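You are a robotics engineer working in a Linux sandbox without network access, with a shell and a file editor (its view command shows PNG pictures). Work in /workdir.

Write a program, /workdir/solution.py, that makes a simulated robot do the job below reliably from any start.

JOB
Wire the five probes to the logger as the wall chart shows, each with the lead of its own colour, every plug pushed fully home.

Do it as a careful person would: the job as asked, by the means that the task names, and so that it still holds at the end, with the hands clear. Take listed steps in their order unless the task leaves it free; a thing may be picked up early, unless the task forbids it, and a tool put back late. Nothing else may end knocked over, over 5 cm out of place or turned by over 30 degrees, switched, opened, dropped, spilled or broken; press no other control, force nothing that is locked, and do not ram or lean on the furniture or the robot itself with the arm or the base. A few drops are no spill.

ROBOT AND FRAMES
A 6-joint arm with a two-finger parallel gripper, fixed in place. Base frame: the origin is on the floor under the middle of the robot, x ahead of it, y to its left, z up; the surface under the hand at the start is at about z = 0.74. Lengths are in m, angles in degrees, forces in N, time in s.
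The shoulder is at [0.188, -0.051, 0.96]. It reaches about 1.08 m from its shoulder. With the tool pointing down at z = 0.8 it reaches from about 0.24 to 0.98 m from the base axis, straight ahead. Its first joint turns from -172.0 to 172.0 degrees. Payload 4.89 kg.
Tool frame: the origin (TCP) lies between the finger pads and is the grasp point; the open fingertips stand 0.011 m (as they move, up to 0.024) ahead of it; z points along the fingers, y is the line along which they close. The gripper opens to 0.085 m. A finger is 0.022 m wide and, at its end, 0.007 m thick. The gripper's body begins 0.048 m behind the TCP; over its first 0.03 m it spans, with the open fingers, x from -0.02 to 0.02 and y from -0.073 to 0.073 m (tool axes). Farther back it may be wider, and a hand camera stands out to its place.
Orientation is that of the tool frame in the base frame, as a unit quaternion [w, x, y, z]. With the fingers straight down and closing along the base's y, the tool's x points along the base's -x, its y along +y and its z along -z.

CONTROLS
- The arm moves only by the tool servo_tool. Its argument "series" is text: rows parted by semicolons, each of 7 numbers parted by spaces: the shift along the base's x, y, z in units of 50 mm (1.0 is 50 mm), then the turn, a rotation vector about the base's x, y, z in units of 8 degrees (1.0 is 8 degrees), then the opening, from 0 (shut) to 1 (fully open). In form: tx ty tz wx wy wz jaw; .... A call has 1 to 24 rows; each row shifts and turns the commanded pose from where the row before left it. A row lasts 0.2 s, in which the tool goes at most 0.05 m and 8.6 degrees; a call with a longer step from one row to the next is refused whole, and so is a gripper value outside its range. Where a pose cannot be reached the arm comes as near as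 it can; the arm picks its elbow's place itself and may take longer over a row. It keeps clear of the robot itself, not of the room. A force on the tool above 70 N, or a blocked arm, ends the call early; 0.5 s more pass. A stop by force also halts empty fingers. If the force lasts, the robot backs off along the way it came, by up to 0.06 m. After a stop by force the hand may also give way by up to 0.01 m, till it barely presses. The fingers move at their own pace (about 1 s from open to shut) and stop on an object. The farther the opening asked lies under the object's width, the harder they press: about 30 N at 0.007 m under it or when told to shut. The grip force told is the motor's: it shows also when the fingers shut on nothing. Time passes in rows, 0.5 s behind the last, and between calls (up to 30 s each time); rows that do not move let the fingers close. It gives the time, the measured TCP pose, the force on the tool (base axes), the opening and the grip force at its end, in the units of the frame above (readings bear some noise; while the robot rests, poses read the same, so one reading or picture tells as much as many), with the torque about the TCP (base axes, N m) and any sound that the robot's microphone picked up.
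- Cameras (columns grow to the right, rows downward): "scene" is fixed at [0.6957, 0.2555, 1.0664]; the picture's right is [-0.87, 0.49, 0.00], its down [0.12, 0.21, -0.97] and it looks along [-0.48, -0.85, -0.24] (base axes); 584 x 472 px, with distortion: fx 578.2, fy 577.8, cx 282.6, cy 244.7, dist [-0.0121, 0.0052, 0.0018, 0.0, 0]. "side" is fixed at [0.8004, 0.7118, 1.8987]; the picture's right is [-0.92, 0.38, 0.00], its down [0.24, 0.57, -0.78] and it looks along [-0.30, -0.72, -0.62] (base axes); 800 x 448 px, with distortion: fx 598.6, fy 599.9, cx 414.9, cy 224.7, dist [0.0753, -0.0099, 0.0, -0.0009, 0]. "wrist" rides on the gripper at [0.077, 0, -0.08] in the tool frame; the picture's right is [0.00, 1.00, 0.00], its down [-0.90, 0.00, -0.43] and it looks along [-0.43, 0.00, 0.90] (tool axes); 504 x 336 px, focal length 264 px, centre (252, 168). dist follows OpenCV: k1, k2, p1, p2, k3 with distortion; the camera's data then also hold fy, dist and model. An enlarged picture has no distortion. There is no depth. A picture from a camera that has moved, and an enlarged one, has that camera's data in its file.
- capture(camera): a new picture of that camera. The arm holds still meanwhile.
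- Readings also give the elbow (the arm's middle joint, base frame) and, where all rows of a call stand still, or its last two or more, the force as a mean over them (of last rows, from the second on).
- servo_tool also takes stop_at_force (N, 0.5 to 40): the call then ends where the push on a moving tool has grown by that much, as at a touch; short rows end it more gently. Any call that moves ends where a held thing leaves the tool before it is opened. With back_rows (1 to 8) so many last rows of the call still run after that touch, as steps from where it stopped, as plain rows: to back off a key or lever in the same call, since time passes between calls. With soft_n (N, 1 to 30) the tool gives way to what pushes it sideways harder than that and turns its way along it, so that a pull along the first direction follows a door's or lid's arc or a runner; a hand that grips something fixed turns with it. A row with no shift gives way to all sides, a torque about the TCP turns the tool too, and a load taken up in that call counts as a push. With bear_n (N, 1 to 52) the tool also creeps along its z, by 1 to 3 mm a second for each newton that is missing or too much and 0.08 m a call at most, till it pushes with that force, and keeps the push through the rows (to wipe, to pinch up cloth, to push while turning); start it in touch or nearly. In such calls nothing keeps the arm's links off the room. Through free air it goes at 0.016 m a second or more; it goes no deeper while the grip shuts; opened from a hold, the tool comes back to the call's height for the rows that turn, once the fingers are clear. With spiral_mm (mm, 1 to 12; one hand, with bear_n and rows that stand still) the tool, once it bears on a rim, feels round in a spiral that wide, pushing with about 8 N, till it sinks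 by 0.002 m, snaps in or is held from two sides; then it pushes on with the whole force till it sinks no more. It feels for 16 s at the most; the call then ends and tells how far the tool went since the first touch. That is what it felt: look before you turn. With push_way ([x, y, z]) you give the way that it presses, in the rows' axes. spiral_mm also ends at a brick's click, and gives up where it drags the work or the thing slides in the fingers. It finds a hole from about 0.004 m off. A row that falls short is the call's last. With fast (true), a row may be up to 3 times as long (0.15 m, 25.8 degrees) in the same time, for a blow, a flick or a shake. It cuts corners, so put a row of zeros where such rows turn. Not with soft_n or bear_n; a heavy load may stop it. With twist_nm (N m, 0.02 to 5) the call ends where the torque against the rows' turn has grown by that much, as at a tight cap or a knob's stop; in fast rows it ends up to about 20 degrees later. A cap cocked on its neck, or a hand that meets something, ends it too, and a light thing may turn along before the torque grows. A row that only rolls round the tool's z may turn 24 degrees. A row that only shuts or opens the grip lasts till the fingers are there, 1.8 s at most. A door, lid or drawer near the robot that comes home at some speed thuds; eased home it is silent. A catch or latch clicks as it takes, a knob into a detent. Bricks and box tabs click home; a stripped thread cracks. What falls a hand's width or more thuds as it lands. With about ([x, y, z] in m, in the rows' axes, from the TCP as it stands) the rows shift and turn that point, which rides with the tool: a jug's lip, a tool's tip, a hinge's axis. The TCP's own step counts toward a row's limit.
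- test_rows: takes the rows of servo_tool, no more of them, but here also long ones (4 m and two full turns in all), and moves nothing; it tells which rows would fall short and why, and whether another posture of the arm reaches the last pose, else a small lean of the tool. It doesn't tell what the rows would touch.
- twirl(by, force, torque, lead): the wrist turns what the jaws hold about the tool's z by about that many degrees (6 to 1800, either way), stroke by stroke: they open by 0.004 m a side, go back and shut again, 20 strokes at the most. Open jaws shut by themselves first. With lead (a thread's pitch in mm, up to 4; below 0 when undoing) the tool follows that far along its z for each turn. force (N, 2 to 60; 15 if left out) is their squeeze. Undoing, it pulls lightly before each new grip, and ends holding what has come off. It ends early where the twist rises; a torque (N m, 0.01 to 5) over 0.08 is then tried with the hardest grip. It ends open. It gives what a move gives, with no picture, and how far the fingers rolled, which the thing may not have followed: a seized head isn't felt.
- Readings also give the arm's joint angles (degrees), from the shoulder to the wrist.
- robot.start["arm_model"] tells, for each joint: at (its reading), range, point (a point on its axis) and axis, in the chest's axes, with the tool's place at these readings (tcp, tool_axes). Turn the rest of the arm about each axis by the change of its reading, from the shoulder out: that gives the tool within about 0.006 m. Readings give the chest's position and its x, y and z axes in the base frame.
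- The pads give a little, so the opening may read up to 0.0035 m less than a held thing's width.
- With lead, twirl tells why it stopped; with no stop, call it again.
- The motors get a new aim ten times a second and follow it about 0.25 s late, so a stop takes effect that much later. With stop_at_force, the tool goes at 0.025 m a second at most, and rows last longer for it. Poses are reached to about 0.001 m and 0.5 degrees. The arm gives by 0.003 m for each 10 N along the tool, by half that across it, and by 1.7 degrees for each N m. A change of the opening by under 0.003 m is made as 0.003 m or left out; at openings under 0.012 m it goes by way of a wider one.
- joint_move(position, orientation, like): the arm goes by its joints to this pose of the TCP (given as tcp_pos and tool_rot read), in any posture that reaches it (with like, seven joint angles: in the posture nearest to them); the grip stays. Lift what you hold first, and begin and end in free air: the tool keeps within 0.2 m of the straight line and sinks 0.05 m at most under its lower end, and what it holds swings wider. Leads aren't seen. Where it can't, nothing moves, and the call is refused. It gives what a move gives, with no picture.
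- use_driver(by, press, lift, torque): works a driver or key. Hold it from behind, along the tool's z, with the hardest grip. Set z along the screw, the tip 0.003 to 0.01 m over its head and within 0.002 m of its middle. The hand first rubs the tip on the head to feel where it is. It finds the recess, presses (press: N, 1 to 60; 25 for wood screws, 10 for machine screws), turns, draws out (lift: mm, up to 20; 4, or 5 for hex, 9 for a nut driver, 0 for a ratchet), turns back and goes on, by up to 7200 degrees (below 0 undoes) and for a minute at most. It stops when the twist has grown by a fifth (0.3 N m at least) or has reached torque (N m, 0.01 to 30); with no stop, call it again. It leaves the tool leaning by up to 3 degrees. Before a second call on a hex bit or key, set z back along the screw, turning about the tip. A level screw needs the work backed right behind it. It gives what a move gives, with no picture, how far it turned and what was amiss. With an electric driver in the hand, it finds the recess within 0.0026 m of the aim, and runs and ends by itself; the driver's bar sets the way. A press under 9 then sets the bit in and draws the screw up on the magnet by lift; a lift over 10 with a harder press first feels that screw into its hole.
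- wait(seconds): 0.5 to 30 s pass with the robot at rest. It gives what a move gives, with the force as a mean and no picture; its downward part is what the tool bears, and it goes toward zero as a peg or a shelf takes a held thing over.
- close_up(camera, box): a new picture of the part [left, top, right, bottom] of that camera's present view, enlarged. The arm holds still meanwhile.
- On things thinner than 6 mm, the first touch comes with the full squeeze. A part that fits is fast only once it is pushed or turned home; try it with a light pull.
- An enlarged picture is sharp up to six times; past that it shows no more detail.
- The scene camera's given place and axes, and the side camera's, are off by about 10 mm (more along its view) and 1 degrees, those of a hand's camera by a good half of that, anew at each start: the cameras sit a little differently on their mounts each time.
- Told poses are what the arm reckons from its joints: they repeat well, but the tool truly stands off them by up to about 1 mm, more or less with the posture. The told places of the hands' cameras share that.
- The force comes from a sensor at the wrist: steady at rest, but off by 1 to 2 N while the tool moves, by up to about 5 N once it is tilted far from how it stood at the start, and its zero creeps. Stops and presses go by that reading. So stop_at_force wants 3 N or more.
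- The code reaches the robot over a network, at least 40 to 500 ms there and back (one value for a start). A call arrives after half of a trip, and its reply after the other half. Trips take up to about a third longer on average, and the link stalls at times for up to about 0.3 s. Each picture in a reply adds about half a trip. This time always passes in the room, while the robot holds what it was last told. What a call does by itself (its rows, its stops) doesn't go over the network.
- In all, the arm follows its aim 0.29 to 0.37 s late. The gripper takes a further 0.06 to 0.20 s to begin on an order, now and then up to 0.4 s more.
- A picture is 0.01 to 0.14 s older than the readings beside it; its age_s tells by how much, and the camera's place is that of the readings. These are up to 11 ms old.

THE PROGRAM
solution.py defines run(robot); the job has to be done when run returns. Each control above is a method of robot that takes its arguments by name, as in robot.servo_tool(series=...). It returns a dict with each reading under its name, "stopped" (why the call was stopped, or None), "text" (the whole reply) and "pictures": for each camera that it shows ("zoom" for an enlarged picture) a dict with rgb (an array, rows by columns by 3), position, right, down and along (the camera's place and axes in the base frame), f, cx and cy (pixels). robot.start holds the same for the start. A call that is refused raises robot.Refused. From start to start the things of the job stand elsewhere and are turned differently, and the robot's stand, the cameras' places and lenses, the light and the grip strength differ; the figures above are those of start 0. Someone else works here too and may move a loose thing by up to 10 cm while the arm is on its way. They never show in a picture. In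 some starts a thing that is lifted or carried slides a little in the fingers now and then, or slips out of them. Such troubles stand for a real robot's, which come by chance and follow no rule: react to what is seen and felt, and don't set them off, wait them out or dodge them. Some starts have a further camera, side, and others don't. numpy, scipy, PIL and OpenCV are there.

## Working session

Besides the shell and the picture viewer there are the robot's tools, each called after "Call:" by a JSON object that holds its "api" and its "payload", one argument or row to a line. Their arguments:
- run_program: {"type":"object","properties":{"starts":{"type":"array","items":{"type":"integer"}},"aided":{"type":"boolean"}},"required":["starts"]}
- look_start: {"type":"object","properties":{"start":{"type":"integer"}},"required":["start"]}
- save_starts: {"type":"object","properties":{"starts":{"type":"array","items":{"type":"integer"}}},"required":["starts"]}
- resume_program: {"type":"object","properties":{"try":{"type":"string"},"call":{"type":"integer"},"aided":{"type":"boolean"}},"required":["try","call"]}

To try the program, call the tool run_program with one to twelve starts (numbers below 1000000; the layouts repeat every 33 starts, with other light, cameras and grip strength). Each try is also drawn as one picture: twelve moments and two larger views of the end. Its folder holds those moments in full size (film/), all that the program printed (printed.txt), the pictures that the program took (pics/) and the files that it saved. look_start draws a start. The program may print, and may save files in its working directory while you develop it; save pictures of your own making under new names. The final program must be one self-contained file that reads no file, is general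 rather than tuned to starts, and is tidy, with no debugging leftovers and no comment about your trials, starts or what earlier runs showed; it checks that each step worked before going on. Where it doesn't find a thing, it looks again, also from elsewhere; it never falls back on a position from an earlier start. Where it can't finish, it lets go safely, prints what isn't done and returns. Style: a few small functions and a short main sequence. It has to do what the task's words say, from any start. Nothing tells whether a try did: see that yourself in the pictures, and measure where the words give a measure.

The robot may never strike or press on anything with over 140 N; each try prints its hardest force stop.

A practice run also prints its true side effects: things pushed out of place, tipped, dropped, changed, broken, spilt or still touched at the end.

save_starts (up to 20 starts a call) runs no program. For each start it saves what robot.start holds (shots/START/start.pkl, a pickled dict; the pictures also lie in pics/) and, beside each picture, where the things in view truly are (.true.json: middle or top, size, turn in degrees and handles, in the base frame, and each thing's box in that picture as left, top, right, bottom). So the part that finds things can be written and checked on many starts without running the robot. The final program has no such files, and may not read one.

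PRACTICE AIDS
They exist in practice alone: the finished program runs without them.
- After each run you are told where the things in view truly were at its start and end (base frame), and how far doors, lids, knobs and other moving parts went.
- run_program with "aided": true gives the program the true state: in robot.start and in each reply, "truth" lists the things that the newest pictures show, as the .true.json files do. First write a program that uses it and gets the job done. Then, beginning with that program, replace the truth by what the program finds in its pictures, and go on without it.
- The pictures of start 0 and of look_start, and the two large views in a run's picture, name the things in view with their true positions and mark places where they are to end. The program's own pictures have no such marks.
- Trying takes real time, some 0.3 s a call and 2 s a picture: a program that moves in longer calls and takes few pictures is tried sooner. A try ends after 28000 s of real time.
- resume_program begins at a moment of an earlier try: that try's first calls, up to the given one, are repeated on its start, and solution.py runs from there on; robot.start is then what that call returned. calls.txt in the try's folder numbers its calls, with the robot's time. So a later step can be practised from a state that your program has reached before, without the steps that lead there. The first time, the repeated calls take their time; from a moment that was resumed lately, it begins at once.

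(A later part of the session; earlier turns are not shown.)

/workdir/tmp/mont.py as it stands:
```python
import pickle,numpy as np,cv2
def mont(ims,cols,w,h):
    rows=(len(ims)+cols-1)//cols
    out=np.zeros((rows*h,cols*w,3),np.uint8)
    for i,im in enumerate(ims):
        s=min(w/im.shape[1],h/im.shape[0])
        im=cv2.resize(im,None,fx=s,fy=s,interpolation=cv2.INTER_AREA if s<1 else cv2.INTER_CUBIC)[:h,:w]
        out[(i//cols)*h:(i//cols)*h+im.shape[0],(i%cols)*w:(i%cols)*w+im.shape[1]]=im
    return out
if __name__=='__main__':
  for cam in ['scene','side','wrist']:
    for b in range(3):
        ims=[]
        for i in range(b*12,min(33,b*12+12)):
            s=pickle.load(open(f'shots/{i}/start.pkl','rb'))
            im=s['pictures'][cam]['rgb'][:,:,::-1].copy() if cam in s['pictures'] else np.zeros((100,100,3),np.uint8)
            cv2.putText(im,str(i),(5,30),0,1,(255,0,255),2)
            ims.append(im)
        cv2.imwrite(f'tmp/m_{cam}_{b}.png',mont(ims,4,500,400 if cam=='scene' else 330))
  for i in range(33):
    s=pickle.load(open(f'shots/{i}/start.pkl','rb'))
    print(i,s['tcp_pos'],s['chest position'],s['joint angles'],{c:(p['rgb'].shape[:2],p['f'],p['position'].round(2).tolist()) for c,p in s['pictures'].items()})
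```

View /workdir/tmp/m_scene_0.png

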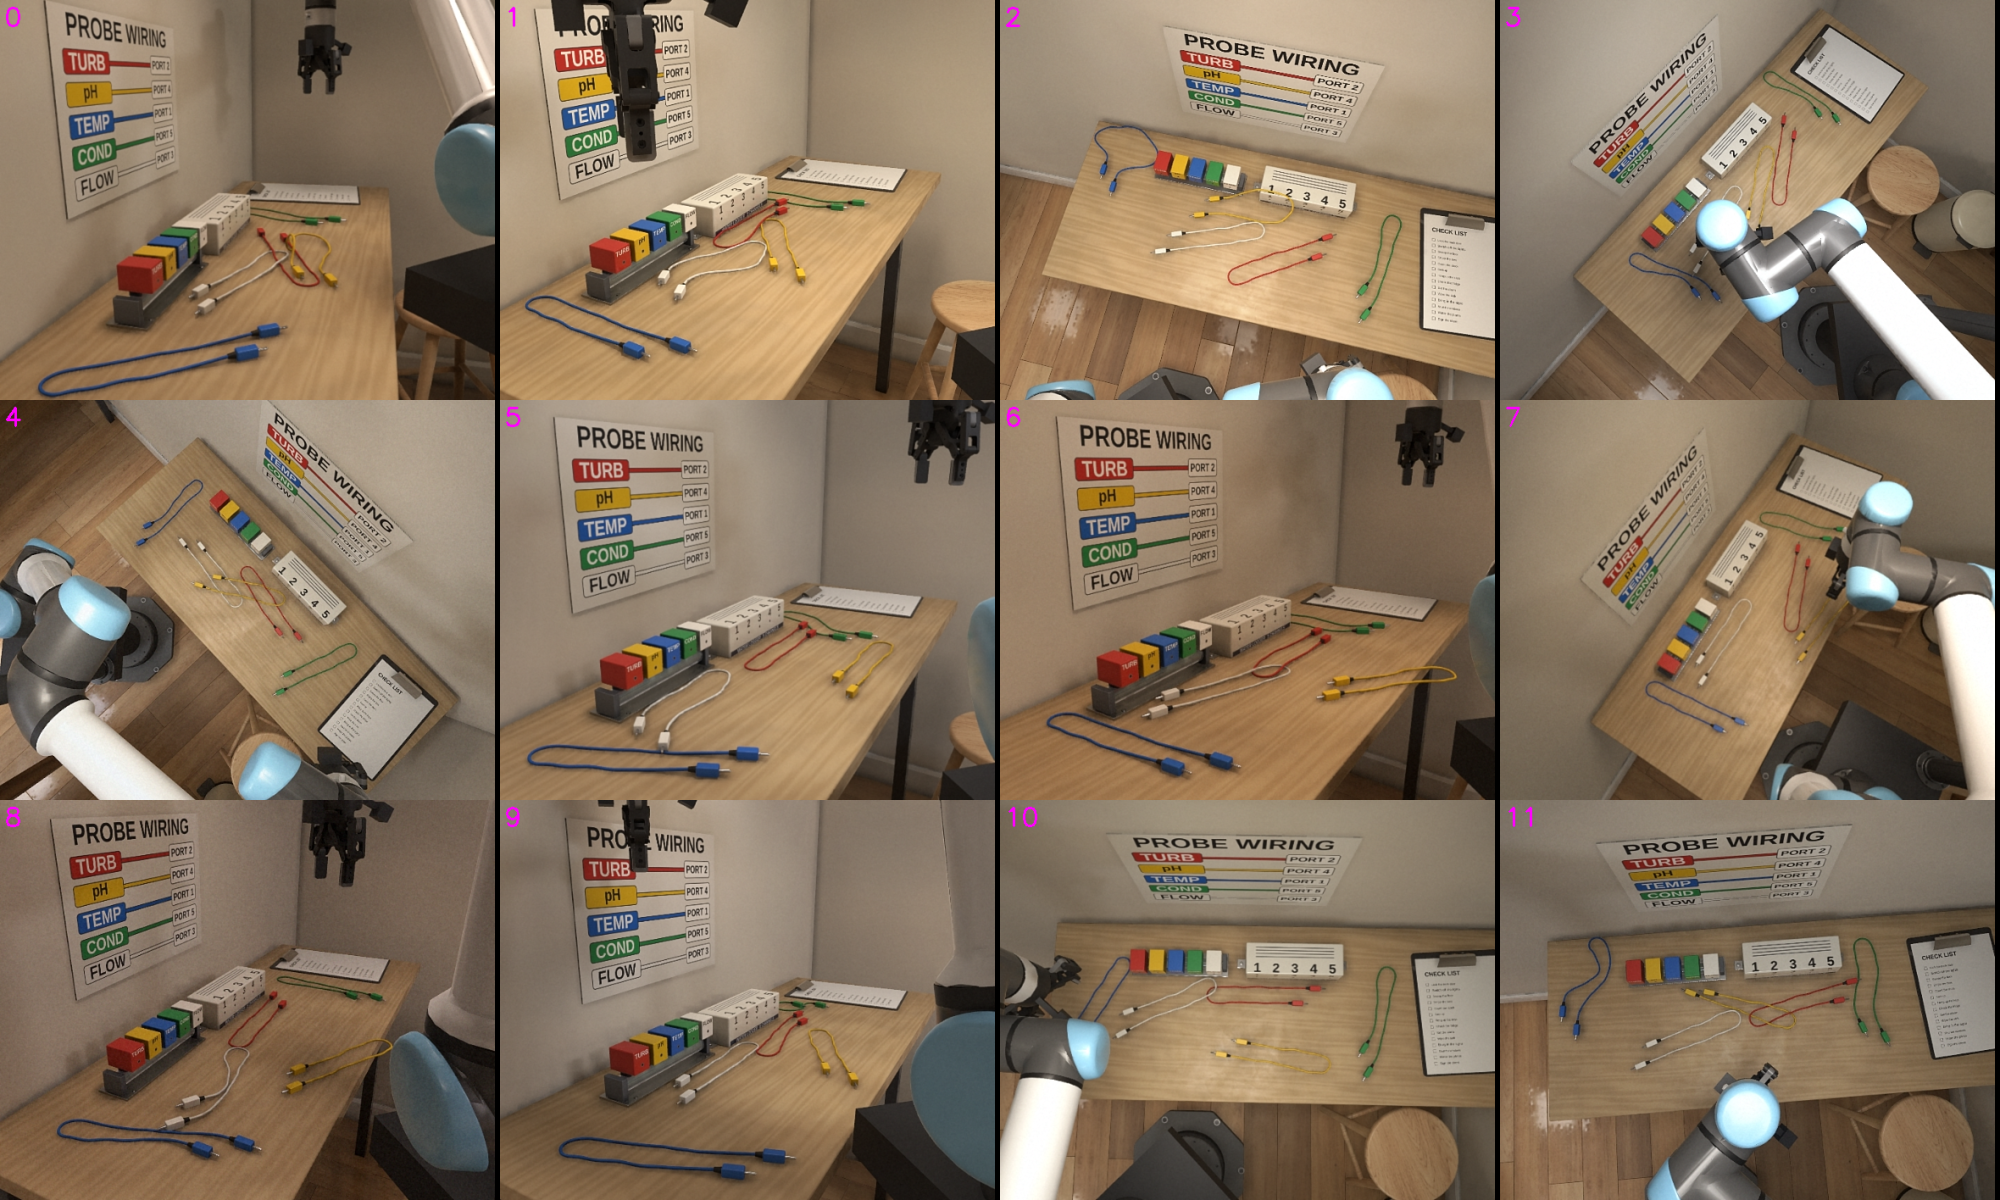

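View /workdir/tmp/m_wrist_0.png

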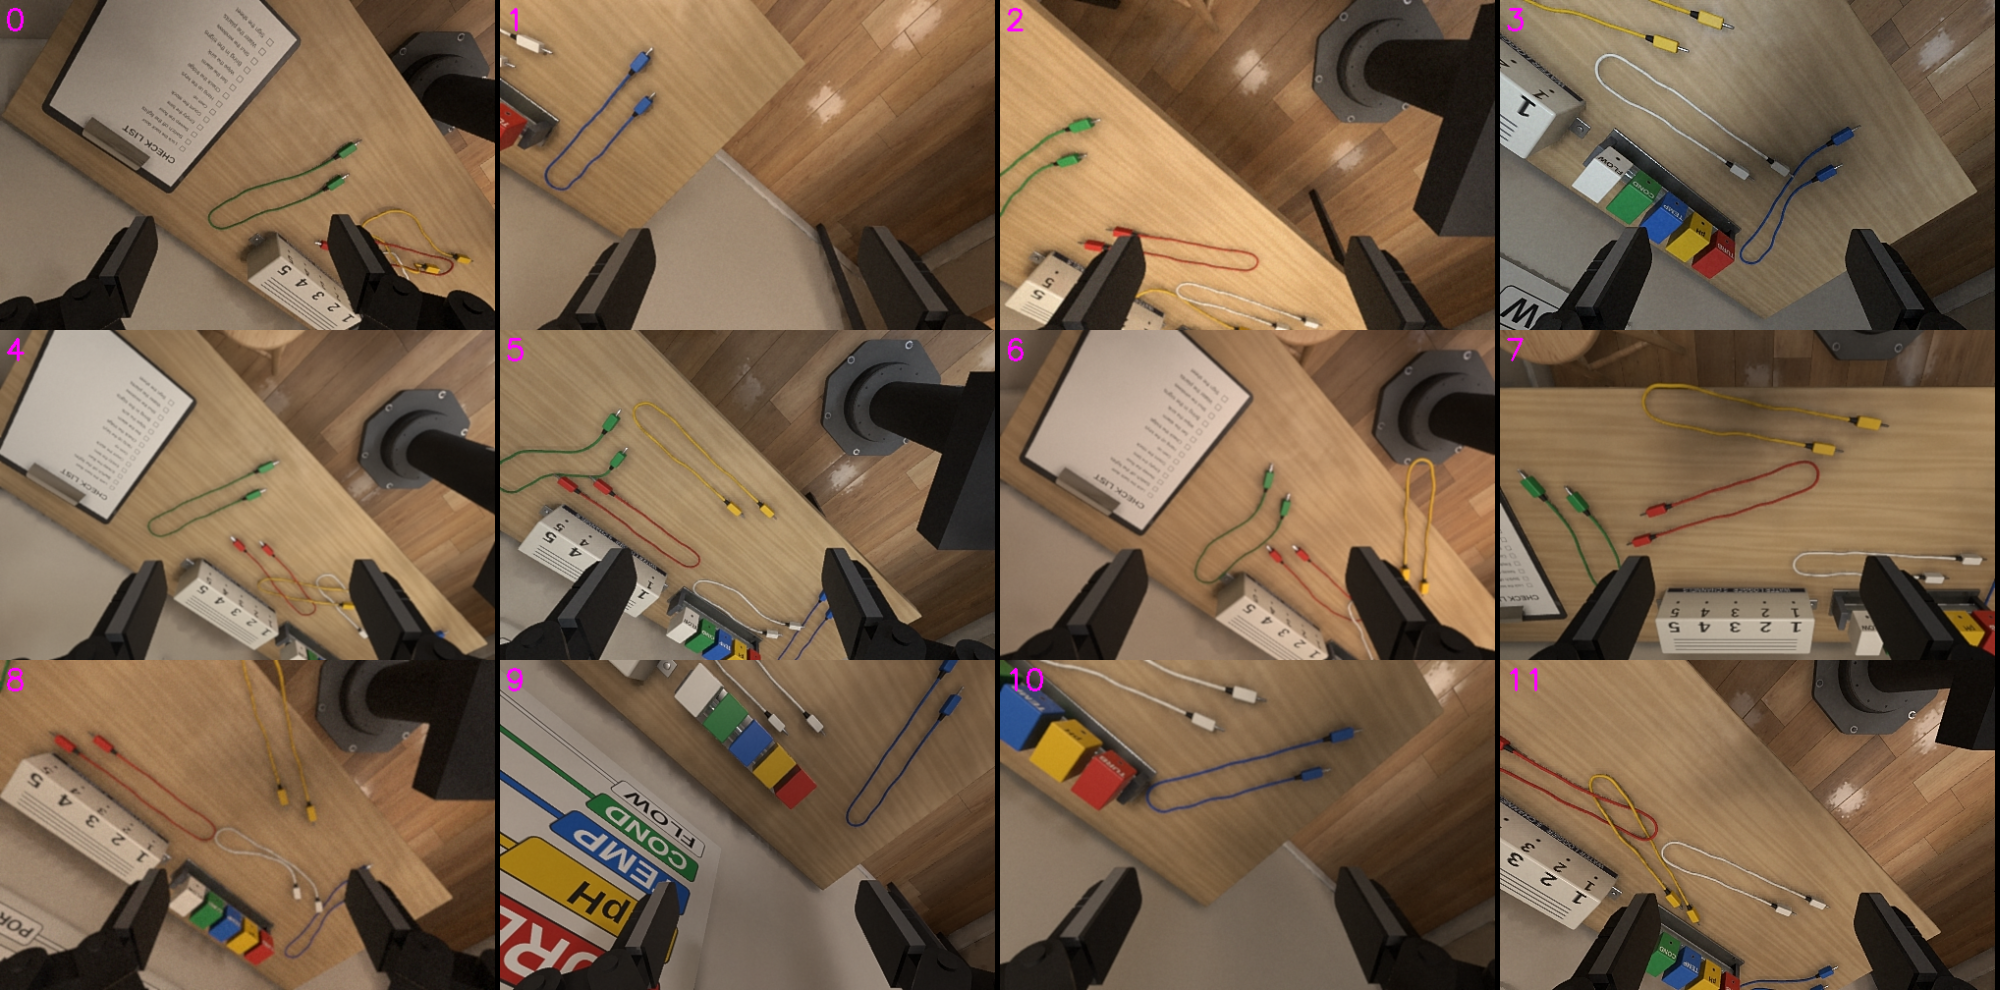

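View /workdir/tmp/m_scene_1.png

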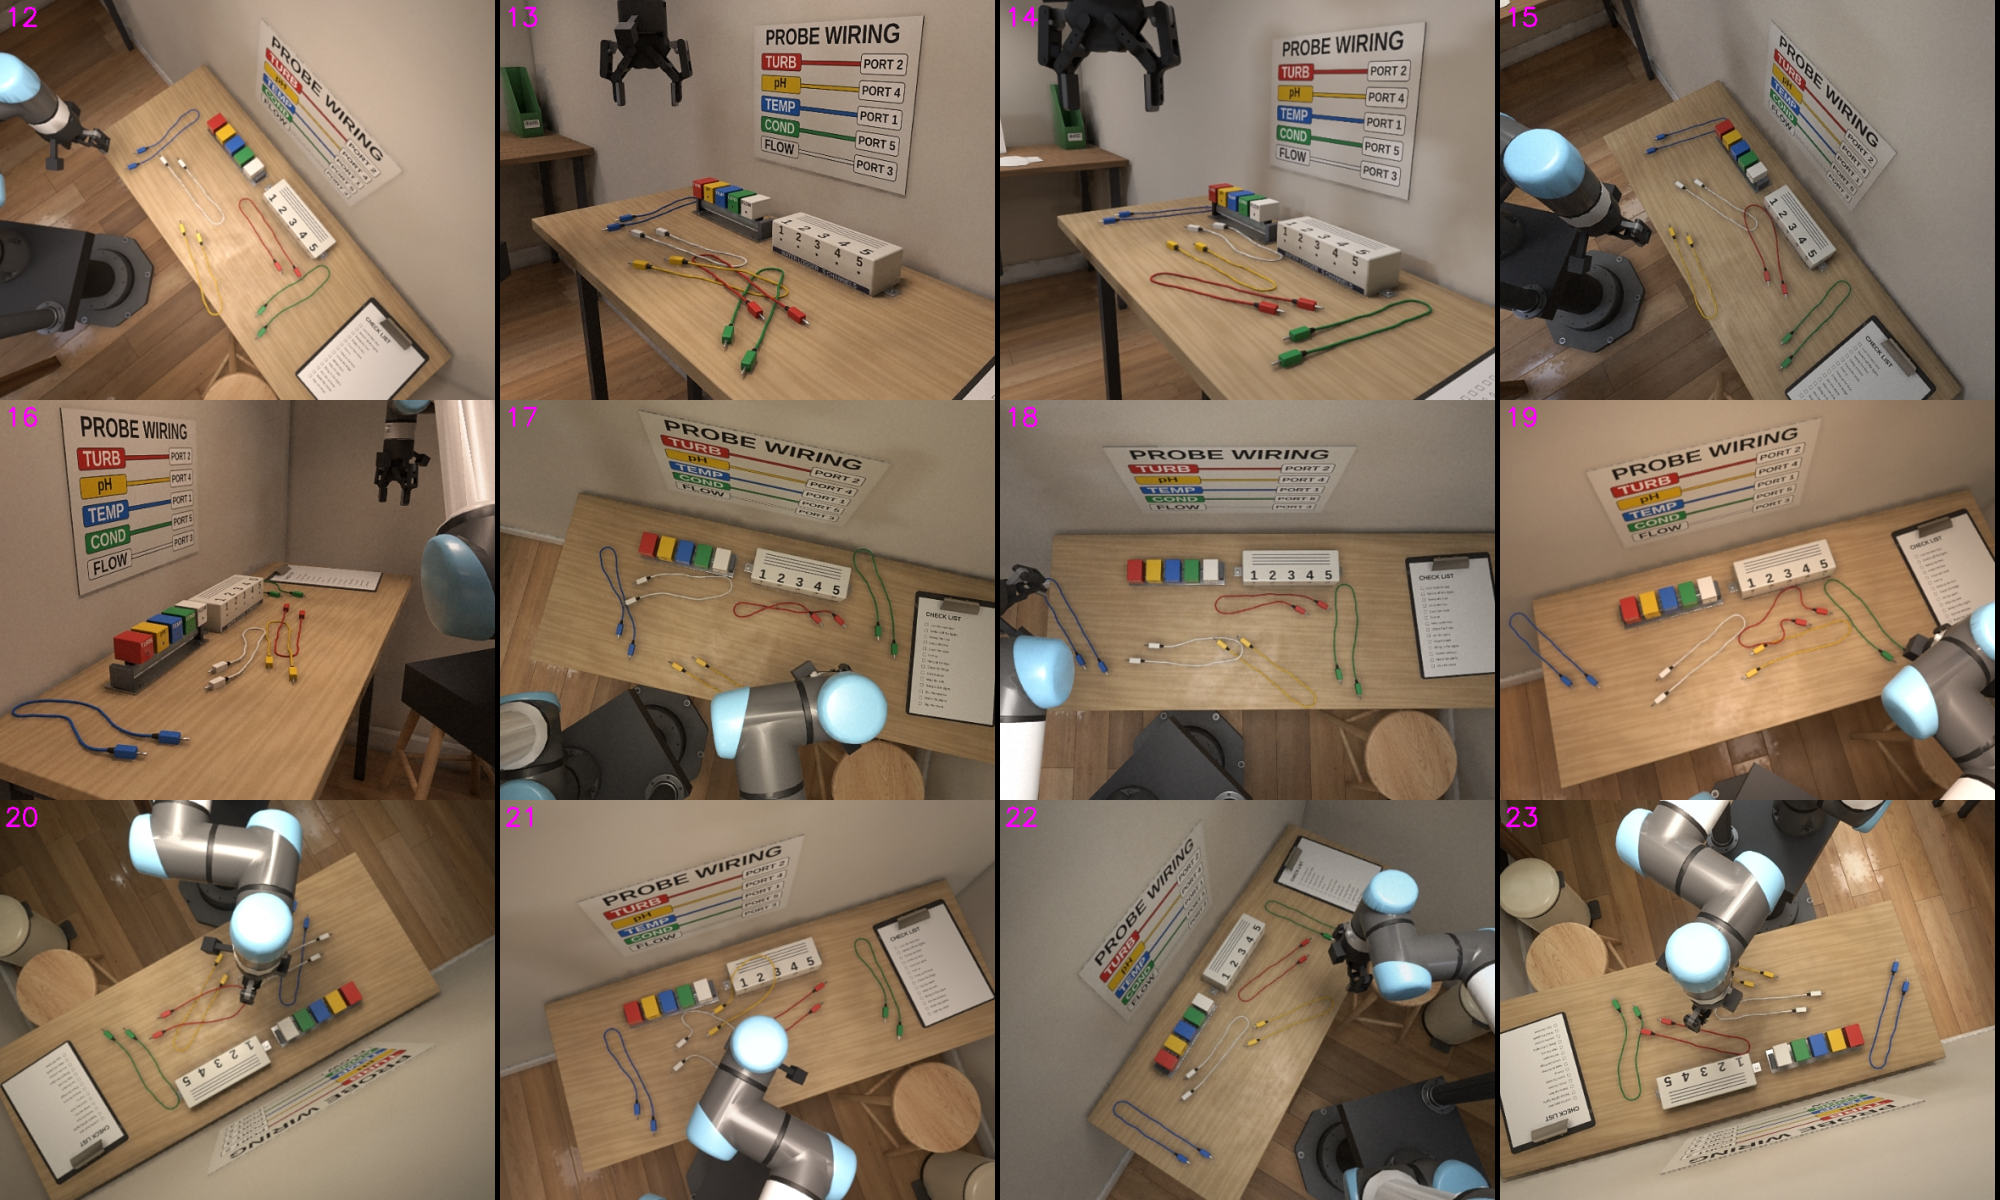

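View /workdir/tmp/m_scene_2.png

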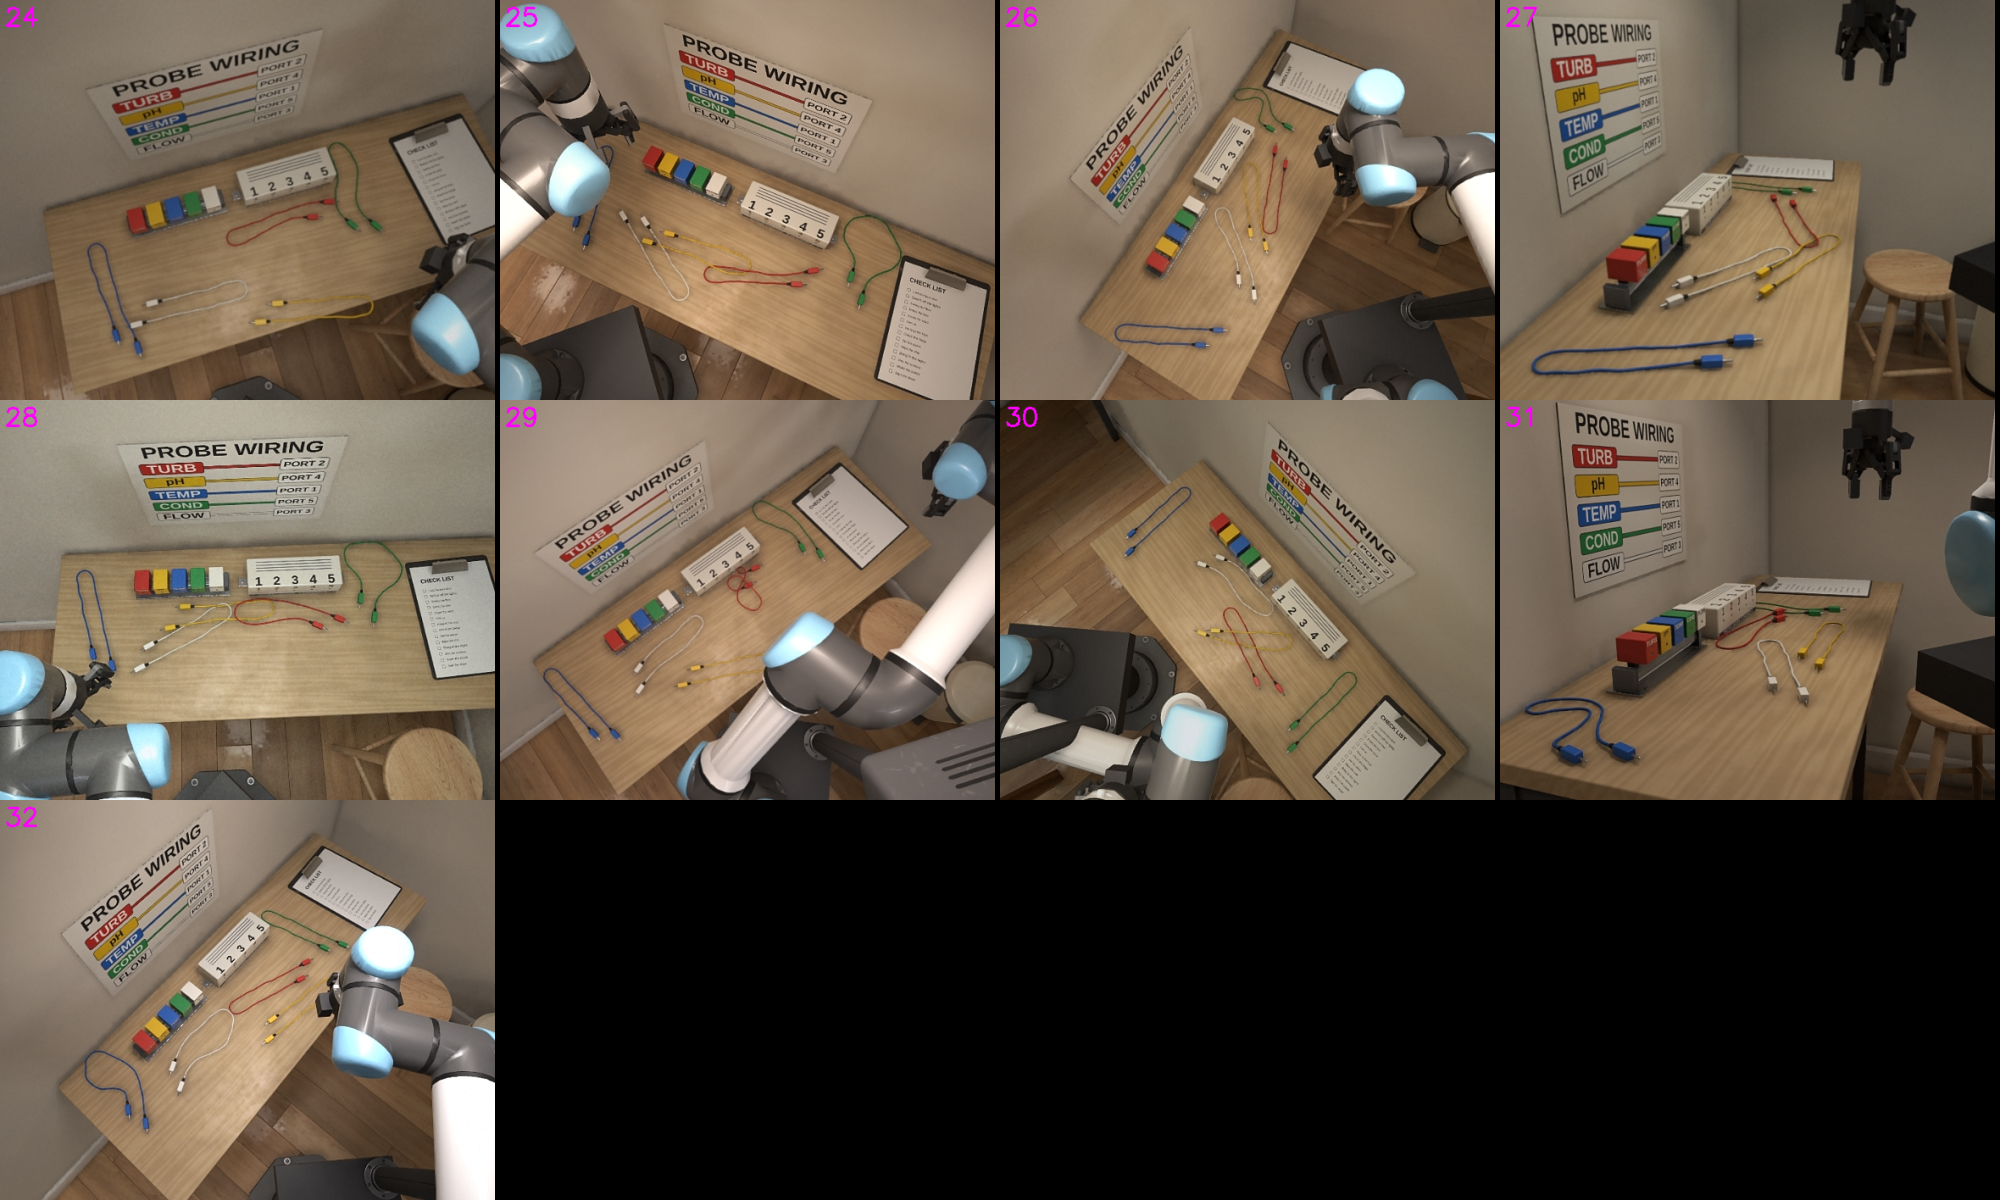

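```bash
cd /workdir; cat > solution.py <<'E'
import numpy as np, pickle
def run(robot):
    out=[]
    for box in ([310,240,480,350],[220,200,330,290],[250,330,380,450]):
        r=robot.close_up(camera='scene',box=box)
        out.append(r)
        print(r['text'], {k:(v if k!='rgb' else v.shape) for k,v in r['pictures']['zoom'].items()})
    r=robot.servo_tool(series='0 0 0 0 0 1 0.5')
    print(r.keys(), r['text'], r.get('pictures',{}).keys())
    print(r.get('truth'))
    r=robot.capture(camera='wrist'); print(r['text'])
    r=robot.close_up(camera='wrist',box=[0,0,252,168]); print(r['text'],{k:(v if k!='rgb' else v.shape) for k,v in r['pictures']['zoom'].items()})
    r=robot.close_up(camera='wrist',box=[0,0,504,336]); print(r['text'],{k:(v if k!='rgb' else v.shape) for k,v in r['pictures']['zoom'].items()})
    r=robot.close_up(camera='wrist',box=[100,100,200,300]); print(r['text'],{k:(v if k!='rgb' else v.shape) for k,v in r['pictures']['zoom'].items()})
    r=robot.test_rows(series='0 0 0 0 0 20 0.5'); print(r)
    r=robot.test_rows(series='0 0 0 0 0 -20 0.5'); print(r)
    print(dir(robot))
E
```

```text
(no output)
```

Call:
{"api": "run_program", "payload": {
  "starts": [13],
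  "aided": true
}}

```text
start 13: the program ran to its end; ended at 3 s after 10 calls; force stops 0; side effects: none; picture: runs/004_start13/film.png
truly, at the start (base frame, m): red lead middle [0.174, -0.614, 0.746]; red plug middle [0.055, -0.731, 0.747], turned 41.0 degrees; red plug middle [0.064, -0.669, 0.747], turned 35.0 degrees; yellow lead middle [0.167, -0.61, 0.744]; yellow plug middle [0.202, -0.445, 0.746], turned 49.0 degrees; yellow plug middle [0.227, -0.506, 0.747], turned -106.0 degrees; blue lead middle [0.53, -0.407, 0.743]; blue plug middle [0.383, -0.325, 0.746], turned 141.0 degrees; blue plug middle [0.443, -0.331, 0.746], turned 110.0 degrees; green lead middle [0.108, -0.674, 0.744]; green plug middle [-0.06, -0.671, 0.746], turned -142.0 degrees; green plug middle [-0.006, -0.637, 0.746], turned -81.0 degrees; white lead middle [0.284, -0.536, 0.743]; white plug middle [0.353, -0.389, 0.746], turned 174.0 degrees; white plug middle [0.367, -0.439, 0.746], turned 47.0 degrees
truly, at the end (base frame, m): red lead middle [0.174, -0.614, 0.746]; red plug middle [0.055, -0.731, 0.747], turned 41.0 degrees; red plug middle [0.064, -0.669, 0.747], turned 35.0 degrees; yellow lead middle [0.167, -0.61, 0.744]; yellow plug middle [0.202, -0.445, 0.746], turned 49.0 degrees; yellow plug middle [0.227, -0.506, 0.747], turned -106.0 degrees; blue lead middle [0.53, -0.407, 0.743]; blue plug middle [0.383, -0.325, 0.746], turned 141.0 degrees; blue plug middle [0.443, -0.331, 0.746], turned 110.0 degrees; green lead middle [0.108, -0.674, 0.744]; green plug middle [-0.06, -0.671, 0.746], turned -142.0 degrees; green plug middle [-0.006, -0.637, 0.746], turned -81.0 degrees; white lead middle [0.284, -0.536, 0.743]; white plug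 middle [0.353, -0.389, 0.746], turned 174.0 degrees; white plug middle [0.367, -0.439, 0.746], turned 47.0 degrees
, {'name': 'red plug', 'centre': [0.064, -0.669, 0.747], 'size': [0.013, 0.013, 0.052], 'yaw': 35.0, 'tilt': 86, 'foot_top_z': [0.739, 0.755]}, {'name': 'yellow lead', 'centre': [0.167, -0.61, 0.744], 'corners': [[0.116, -0.701, 0.742], [0.141, -0.714, 0.742], [0.195, -0.468, 0.746], [0.195, -0.468, 0.746]], 'top_z': 0.75}, {'name': 'yellow plug', 'centre': [0.202, -0.445, 0.746], 'size': [0.013, 0.013, 0.052], 'yaw': 49.0, 'tilt': 90, 'foot_top_z': [0.74, 0.753]}, {'name': 'yellow plug', 'centre': [0.227, -0.506, 0.747], 'size': [0.013, 0.013, 0.052], 'yaw': -106.0, 'tilt': 89, 'foot_top_z': [0.74, 0.754]}, {'name': 'blue lead', 'centre': [0.53, -0.407, 0.743], 'corners': [[0.399, -0.342, 0.746], [0.623, -0.468, 0.742], [0.634, -0.442, 0.742], [0.399, -0.342, 0.746]], 'top_z': 0.746}, {'name': 'blue plug', 'centre': [0.383, -0.325, 0.746], 'size': [0.013, 0.013, 0.052], 'yaw': 141.0, 'tilt': 90, 'foot_top_z': [0.74, 0.753]}, {'name': 'blue plug', 'centre': [0.443, -0.331, 0.746], 'size': [0.013, 0.013, 0.052], 'yaw': 110.0, 'tilt': 90, 'foot_top_z': [0.74, 0.753]}, {'name': 'green lead', 'centre': [0.108, -0.674, 0.744], 'corners': [[-0.036, -0.676, 0.746], [0.208, -0.702, 0.745], [0.215, -0.671, 0.742], [-0.036, -0.676, 0.746]], 'top_z': 0.747}, {'name': 'green plug', 'centre': [-0.06, -0.671, 0.746], 'size': [0.013, 0.013, 0.052], 'yaw': -142.0, 'tilt': 90, 'foot_top_z': [0.74, 0.753]}, {'name': 'green plug', 'centre': [-0.006, -0.637, 0.746], 'size': [0.013, 0.013, 0.052], 'yaw': -81.0, 'tilt': 90, 'foot_top_z': [0.74, 0.753]}, {'name': 'white lead', 'centre': [0.284, -0.536, 0.743], 'corners': [[0.222, -0.619, 0.742], [0.249, -0.635, 0.742], [0.341, -0.41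, 0.746], [0.341, -0.41, 0.746]], 'top_z': 0.746}, {'name': 'white plug', 'centre': [0.353, -0.389, 0.746], 'size': [0.013, 0.013, 0.052], 'yaw': 174.0, 'tilt': 90, 'foot_top_z': [0.74, 0.753]}, {'name': 'white plug', 'centre': [0.367, -0.439, 0.746], 'size': [0.013, 0.013, 0.052], 'yaw': 47.0, 'tilt': 90, 'foot_top_z': [0.74, 0.753]}], 'pictures': {}}
['Refused', '__class__', '__delattr__', '__dict__', '__dir__', '__doc__', '__eq__', '__firstlineno__', '__format__', '__ge__', '__getattr__', '__getattribute__', '__getstate__', '__gt__', '__hash__', '__init__', '__init_subclass__', '__le__', '__lt__', '__module__', '__ne__', '__new__', '__reduce__', '__reduce_ex__', '__repr__', '__setattr__', '__sizeof__', '__static_attributes__', '__str__', '__subclasshook__', '__weakref__', '_answer', '_n', 'start']
```

```bash
cd /workdir; ls -R runs/004_start13 | head -50; cat runs/004_start13/calls.txt; cut -c1-700 runs/004_start13/printed.txt | head -120
```

```text
runs/004_start13:
calls.txt
film
film.png
pics
printed.txt
solution.py

runs/004_start13/film:
00_0s.png
01_0s.png
02_0s.png
03_0s.png
04_0s.png
05_0s.png
06_3s.png
07_3s.png
08_3s.png
09_3s.png
10_3s.png
11_3s.png

runs/004_start13/pics:
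000_scene.json
000_scene.png
000_side.json
000_side.png
000_wrist.json
000_wrist.png
001_zoom.json
001_zoom.png
002_zoom.json
002_zoom.png
003_zoom.json
003_zoom.png
005_wrist.json
005_wrist.png
006_zoom.json
006_zoom.png
007_zoom.json
007_zoom.png
008_zoom.json
008_zoom.png
1 0.1 s close_up
2 0.3 s close_up
3 0.5 s close_up
4 2.1 s servo_tool
5 2.2 s capture
6 2.4 s close_up
7 2.6 s close_up
8 2.8 s close_up
9 3.0 s test_rows
10 3.1 s test_rows
3.43 times; it has an f, cx and cy of its own {'position': array([-0.5751, -0.7272,  1.1243]), 'right': array([ 0.1034, -0.9946,  0.    ]), 'down': array([-0.3163, -0.0329, -0.9481]), 'along': array([ 0.943,  0.098, -0.318]), 'f': 1931.6, 'cx': -94.1, 'cy': 65.0, 'age_s': 0.046, 'rgb': (475, 584, 3)}
5.27 times; it has an f, cx and cy of its own {'position': array([-0.5751, -0.7272,  1.1243]), 'right': array([ 0.1034, -0.9946,  0.    ]), 'down': array([-0.3163, -0.0329, -0.9481]), 'along': array([ 0.943,  0.098, -0.318]), 'f': 2968.1, 'cx': 332.0, 'cy': 236.1, 'age_s': 0.065, 'rgb': (475, 584, 3)}
3.95 times; it has an f, cx and cy of its own {'position': array([-0.5751, -0.7272,  1.1243]), 'right': array([ 0.1034, -0.9946,  0.    ]), 'down': array([-0.3163, -0.0329, -0.9481]), 'along': array([ 0.943,  0.098, -0.318]), 'f': 2226.7, 'cx': 163.7, 'cy': -337.2, 'age_s': 0.055, 'rgb': (475, 584, 3)}
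dict_keys(['stopped', 'text', 'time_s', 'tcp_pos', 'tool_rot', 'wrist_force', 'moment', 'grip_width', 'gripper_force', 'joint angles', 'elbow', "joints allow a turn about the tool's z of", 'chest position', 'chest axes', 'truth', 'pictures']) time_s: 2.1
tcp_pos: [0.2142, -0.4763, 1.0427]
tool_rot: [0.0, -0.07, 0.998, 0.0]
wrist_force: [-0.1, 0.0, -0.2]
moment: [-0.02, 0.0, -0.02]
grip_width: 0.0428
gripper_force: 0.0
joint angles: [-87.6, 0.4, 0.0, 104.4, 104.9, 90.0, -95.6]
elbow: [0.0671, -0.003, 1.3849]
joints allow a turn about the tool's z of: [270.0, -80.0]
chest position: [-0.0001, 0.0001, 0.9601]
chest axes: [[1.0, 0.0, 0.0], [0.0, 1.0, 0.0], [0.0, 0.0, 1.0]] dict_keys([])
[{'name': 'red lead', 'centre': [0.174, -0.614, 0.746], 'corners': [[0.073, -0.715, 0.748], [0.266, -0.557, 0.743], [0.251, -0.535, 0.742], [0.073, -0.715, 0.748]], 'top_z': 0.749}, {'name': 'red plug', 'centre': [0.055, -0.731, 0.747], 'size': [0.013, 0.013, 0.052], 'yaw': 41.0, 'tilt': 87, 'foot_top_z': [0.739, 0.755]}, {'name': 'red plug', 'centre': [0.064, -0.669, 0.747], 'size': [0.013, 0.013, 0.052], 'yaw': 35.0, 'tilt': 86, 'foot_top_z': [0.739, 0.755]}, {'name': 'yellow lead', 'centre': [0.167, -0.61, 0.744], 'corners': [[0.116, -0.701, 0.742], [0.141, -0.714, 0.742], [0.195, -0.468, 0.746], [0.195, -0.468, 0.746]], 'top_z': 0.75}, {'name': 'yellow plug', 'centre': [0.202, -0.445, 0.
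taken
2.00 times; it has an f, cx and cy of its own {'position': array([ 0.1383, -0.4872,  1.1223]), 'right': array([-1.389e-01,  9.904e-01, -5.000e-04]), 'down': array([0.8941, 0.1256, 0.43  ]), 'along': array([ 0.4258,  0.0592, -0.9029]), 'f': 527.1, 'cx': 504.0, 'cy': 336.0, 'age_s': 0.043, 'rgb': (336, 504, 3)}
1.00 times; it has an f, cx and cy of its own {'position': array([ 0.1383, -0.4872,  1.1223]), 'right': array([-1.389e-01,  9.904e-01, -5.000e-04]), 'down': array([0.8941, 0.1256, 0.43  ]), 'along': array([ 0.4258,  0.0592, -0.9029]), 'f': 263.5, 'cx': 252.0, 'cy': 168.0, 'age_s': 0.019, 'rgb': (336, 504, 3)}
1.68 times; it has an f, cx and cy of its own {'position': array([ 0.1383, -0.4872,  1.1223]), 'right': array([-1.389e-01,  9.903e-01, -5.000e-04]), 'down': array([0.8941, 0.1256, 0.43  ]), 'along': array([ 0.4258,  0.0593, -0.9029]), 'f': 442.8, 'cx': 423.4, 'cy': 114.2, 'age_s': 0.019, 'rgb': (336, 504, 3)}
{'stopped': None, 'text': 'would fall short: row 1 (row 1: joint 6 at its end (1 is at the shoulder); short by 0.001 m and 80.0 degrees; another posture of the arm reaches the last pose)', 'would fall short': 'row 1 (row 1: joint 6 at its end (1 is at the shoulder); short by 0.001 m and 80.0 degrees; another posture of the arm reaches the last pose)', 'truth': [{'name': 'red lead', 'centre': [0.174, -0.614, 0.746], 'corners': [[0.073, -0.715, 0.748], [0.266, -0.557, 0.743], [0.251, -0.535, 0.742], [0.073, -0.715, 0.748]], 'top_z': 0.749}, {'name': 'red plug', 'centre': [0.055, -0.731, 0.747], 'size': [0.013, 0.013, 0.052], 'yaw': 41.0, 'tilt': 87, 'foot_top_z': [0.739, 0.755]}, {'name': 'red
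{'stopped': None, 'text': 'every row is in reach', 'every row is in reach': '', 'truth': [{'name': 'red lead', 'centre': [0.174, -0.614, 0.746], 'corners': [[0.073, -0.715, 0.748], [0.266, -0.557, 0.743], [0.251, -0.535, 0.742], [0.073, -0.715, 0.748]], 'top_z': 0.749}, {'name': 'red plug', 'centre': [0.055, -0.731, 0.747], 'size': [0.013, 0.013, 0.052], 'yaw': 41.0, 'tilt': 87, 'foot_top_z': [0.739, 0.755]}, {'name': 'red plug', 'centre': [0.064, -0.669, 0.747], 'size': [0.013, 0.013, 0.052], 'yaw': 35.0, 'tilt': 86, 'foot_top_z': [0.739, 0.755]}, {'name': 'yellow lead', 'centre': [0.167, -0.61, 0.744], 'corners': [[0.116, -0.701, 0.742], [0.141, -0.714, 0.742], [0.195, -0.468, 0.746], [0.1
['Refused', '__class__', '__delattr__', '__dict__', '__dir__', '__doc__', '__eq__', '__firstlineno__', '__format__', '__ge__', '__getattr__', '__getattribute__', '__getstate__', '__gt__', '__hash__', '__init__', '__init_subclass__', '__le__', '__lt__', '__module__', '__ne__', '__new__', '__reduce__', '__reduce_ex__', '__repr__', '__setattr__', '__sizeof__', '__static_attributes__', '__str__', '__subclasshook__', '__weakref__', '_answer', '_n', 'start']
```

```bash
cd /workdir; cat > tmp/m.py <<'E'
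import sys,cv2,glob
sys.path.insert(0,'/workdir/tmp')
from mont import mont
# usage: m.py out cols w h files...
out,cols,w,h=sys.argv[1],int(sys.argv[2]),int(sys.argv[3]),int(sys.argv[4])
ims=[]
for f in sys.argv[5:]:
    im=cv2.imread(f)
    cv2.putText(im,f.split('/')[-1][:-4],(3,14),0,0.5,(255,0,255),1)
    ims.append(im)
cv2.imwrite(out,mont(ims,cols,w,h))
E
python3 tmp/m.py tmp/a.png 3 584 475 runs/004_start13/pics/00[1-3]_zoom.png runs/004_start13/pics/00[5-8]*.png
```

```text
(no output)
```

View /workdir/tmp/a.png

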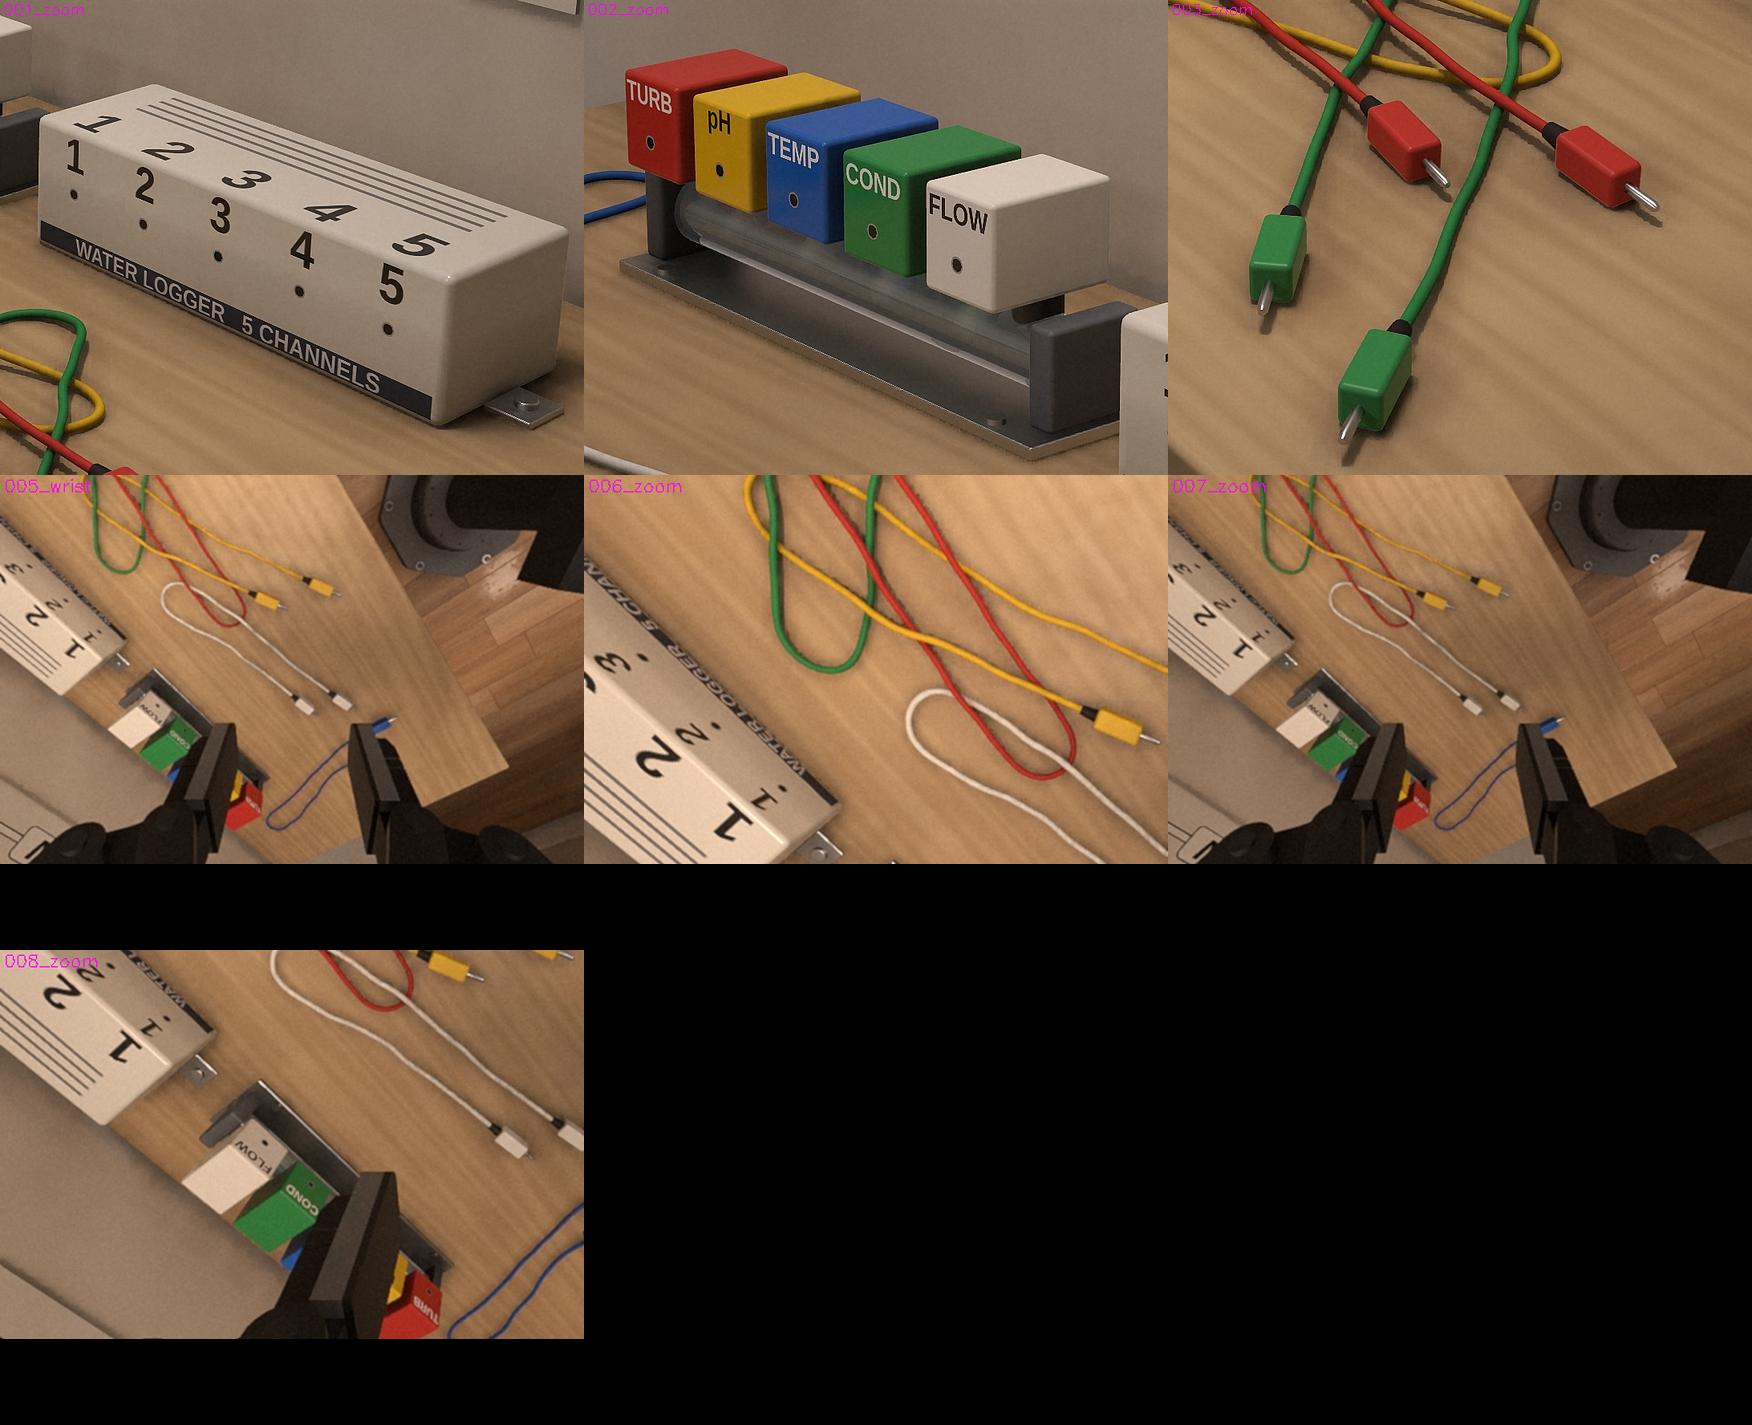

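```bash
cd /workdir; cat > tmp/geo.py <<'E'
import json,numpy as np,cv2
def load(path):
    d=json.load(open(path[:-4]+'.json')); d['rgb']=cv2.imread(path)[:,:,::-1].copy()
    for k in ('position','right','down','along'): d[k]=np.array(d[k],float)
    return d
def ray(c,u,v):
    r=c['right']*(u-c['cx'])/c['f']+c['down']*(v-c['cy'])/c.get('fy',c['f'])+c['along']; return r/np.linalg.norm(r)
def onz(c,u,v,z):
    r=ray(c,u,v); return c['position']+r*(z-c['position'][2])/r[2]
def onplane(c,u,v,p,n):
    r=ray(c,u,v); return c['position']+r*((p-c['position'])@n)/(r@n)
E
cat > tmp/t1.py <<'E'
import sys; sys.path.insert(0,'tmp')
from geo import *
np.set_printoptions(precision=4,suppress=True)
c=load('runs/004_start13/pics/001_zoom.png')
a=onz(c,41,246,.74); b=onz(c,436,424,.74); d=onz(c,556,372,.74)
print(a,b,d,np.linalg.norm(a-b),np.linalg.norm(d-b))
t=(b-a)/np.linalg.norm(b-a); n=np.cross([0,0,1],t); print(t,n,np.degrees(np.arctan2(n[1],n[0])))
for u,v in [(74,194),(143,224),(218,256),(299,291),(388,329),(445,290)]:
    p=onplane(c,u,v,a,n); print(p,(p-a)@t)
c=load('runs/004_start13/pics/002_zoom.png')
a2=onz(c,622-584,270,.74); b2=onz(c,1031-584,460,.74); print(a2,b2,(a2-a)@n,(b2-a)@n)
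for off in (0,.01):
  for u,v in [(650,143),(719,170),(793,200),(872,231),(957,265),(993,205)]:
    p=onplane(c,u-584,v,a2+n*off,n); print(p,(p-a)@t)
E
python3 tmp/t1.py
```

```text
[ 0.2945 -0.7033  0.74  ] [ 0.1345 -0.868   0.74  ] [ 0.1854 -0.9256  0.74  ] 0.22962298619971688 0.07686724615926159
[-0.6966 -0.7175  0.    ] [ 0.7175 -0.6966  0.    ] -44.15399493264246
[ 0.2795 -0.7187  0.7742] 0.021547251922249124
[ 0.2482 -0.7509  0.7736] 0.06645029820878601
[ 0.2166 -0.7834  0.7732] 0.11177213736351692
[ 0.185  -0.816   0.7726] 0.15710648980653022
[ 0.153  -0.8489  0.7722] 0.20304322063550012
[ 0.1358 -0.8667  0.7985] 0.2277592658205025
[ 0.5108 -0.498   0.74  ] [ 0.3357 -0.671   0.74  ] 0.012190720559847754 0.007071375937951202
[ 0.4955 -0.5137  0.7973] -0.2760024364268373
[ 0.4645 -0.5456  0.7971] -0.23156163108482944
[ 0.4332 -0.5778  0.7964] -0.18663396181613617
[ 0.4018 -0.6102  0.7962] -0.14150076920726273
[ 0.3701 -0.6429  0.7957] -0.09592578654271966
[ 0.3574 -0.6559  0.8216] -0.07781214981376831
[ 0.5128 -0.5103  0.792 ] -0.2905150749905435
[ 0.4813 -0.5427  0.7918] -0.24535680130972065
[ 0.4495 -0.5754  0.7912] -0.19970380359594248
[ 0.4176 -0.6083  0.7909] -0.15384196449929044
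[ 0.3853 -0.6416  0.7904] -0.10753120292947756
[ 0.3725 -0.6548  0.8167] -0.08912513313695307
```

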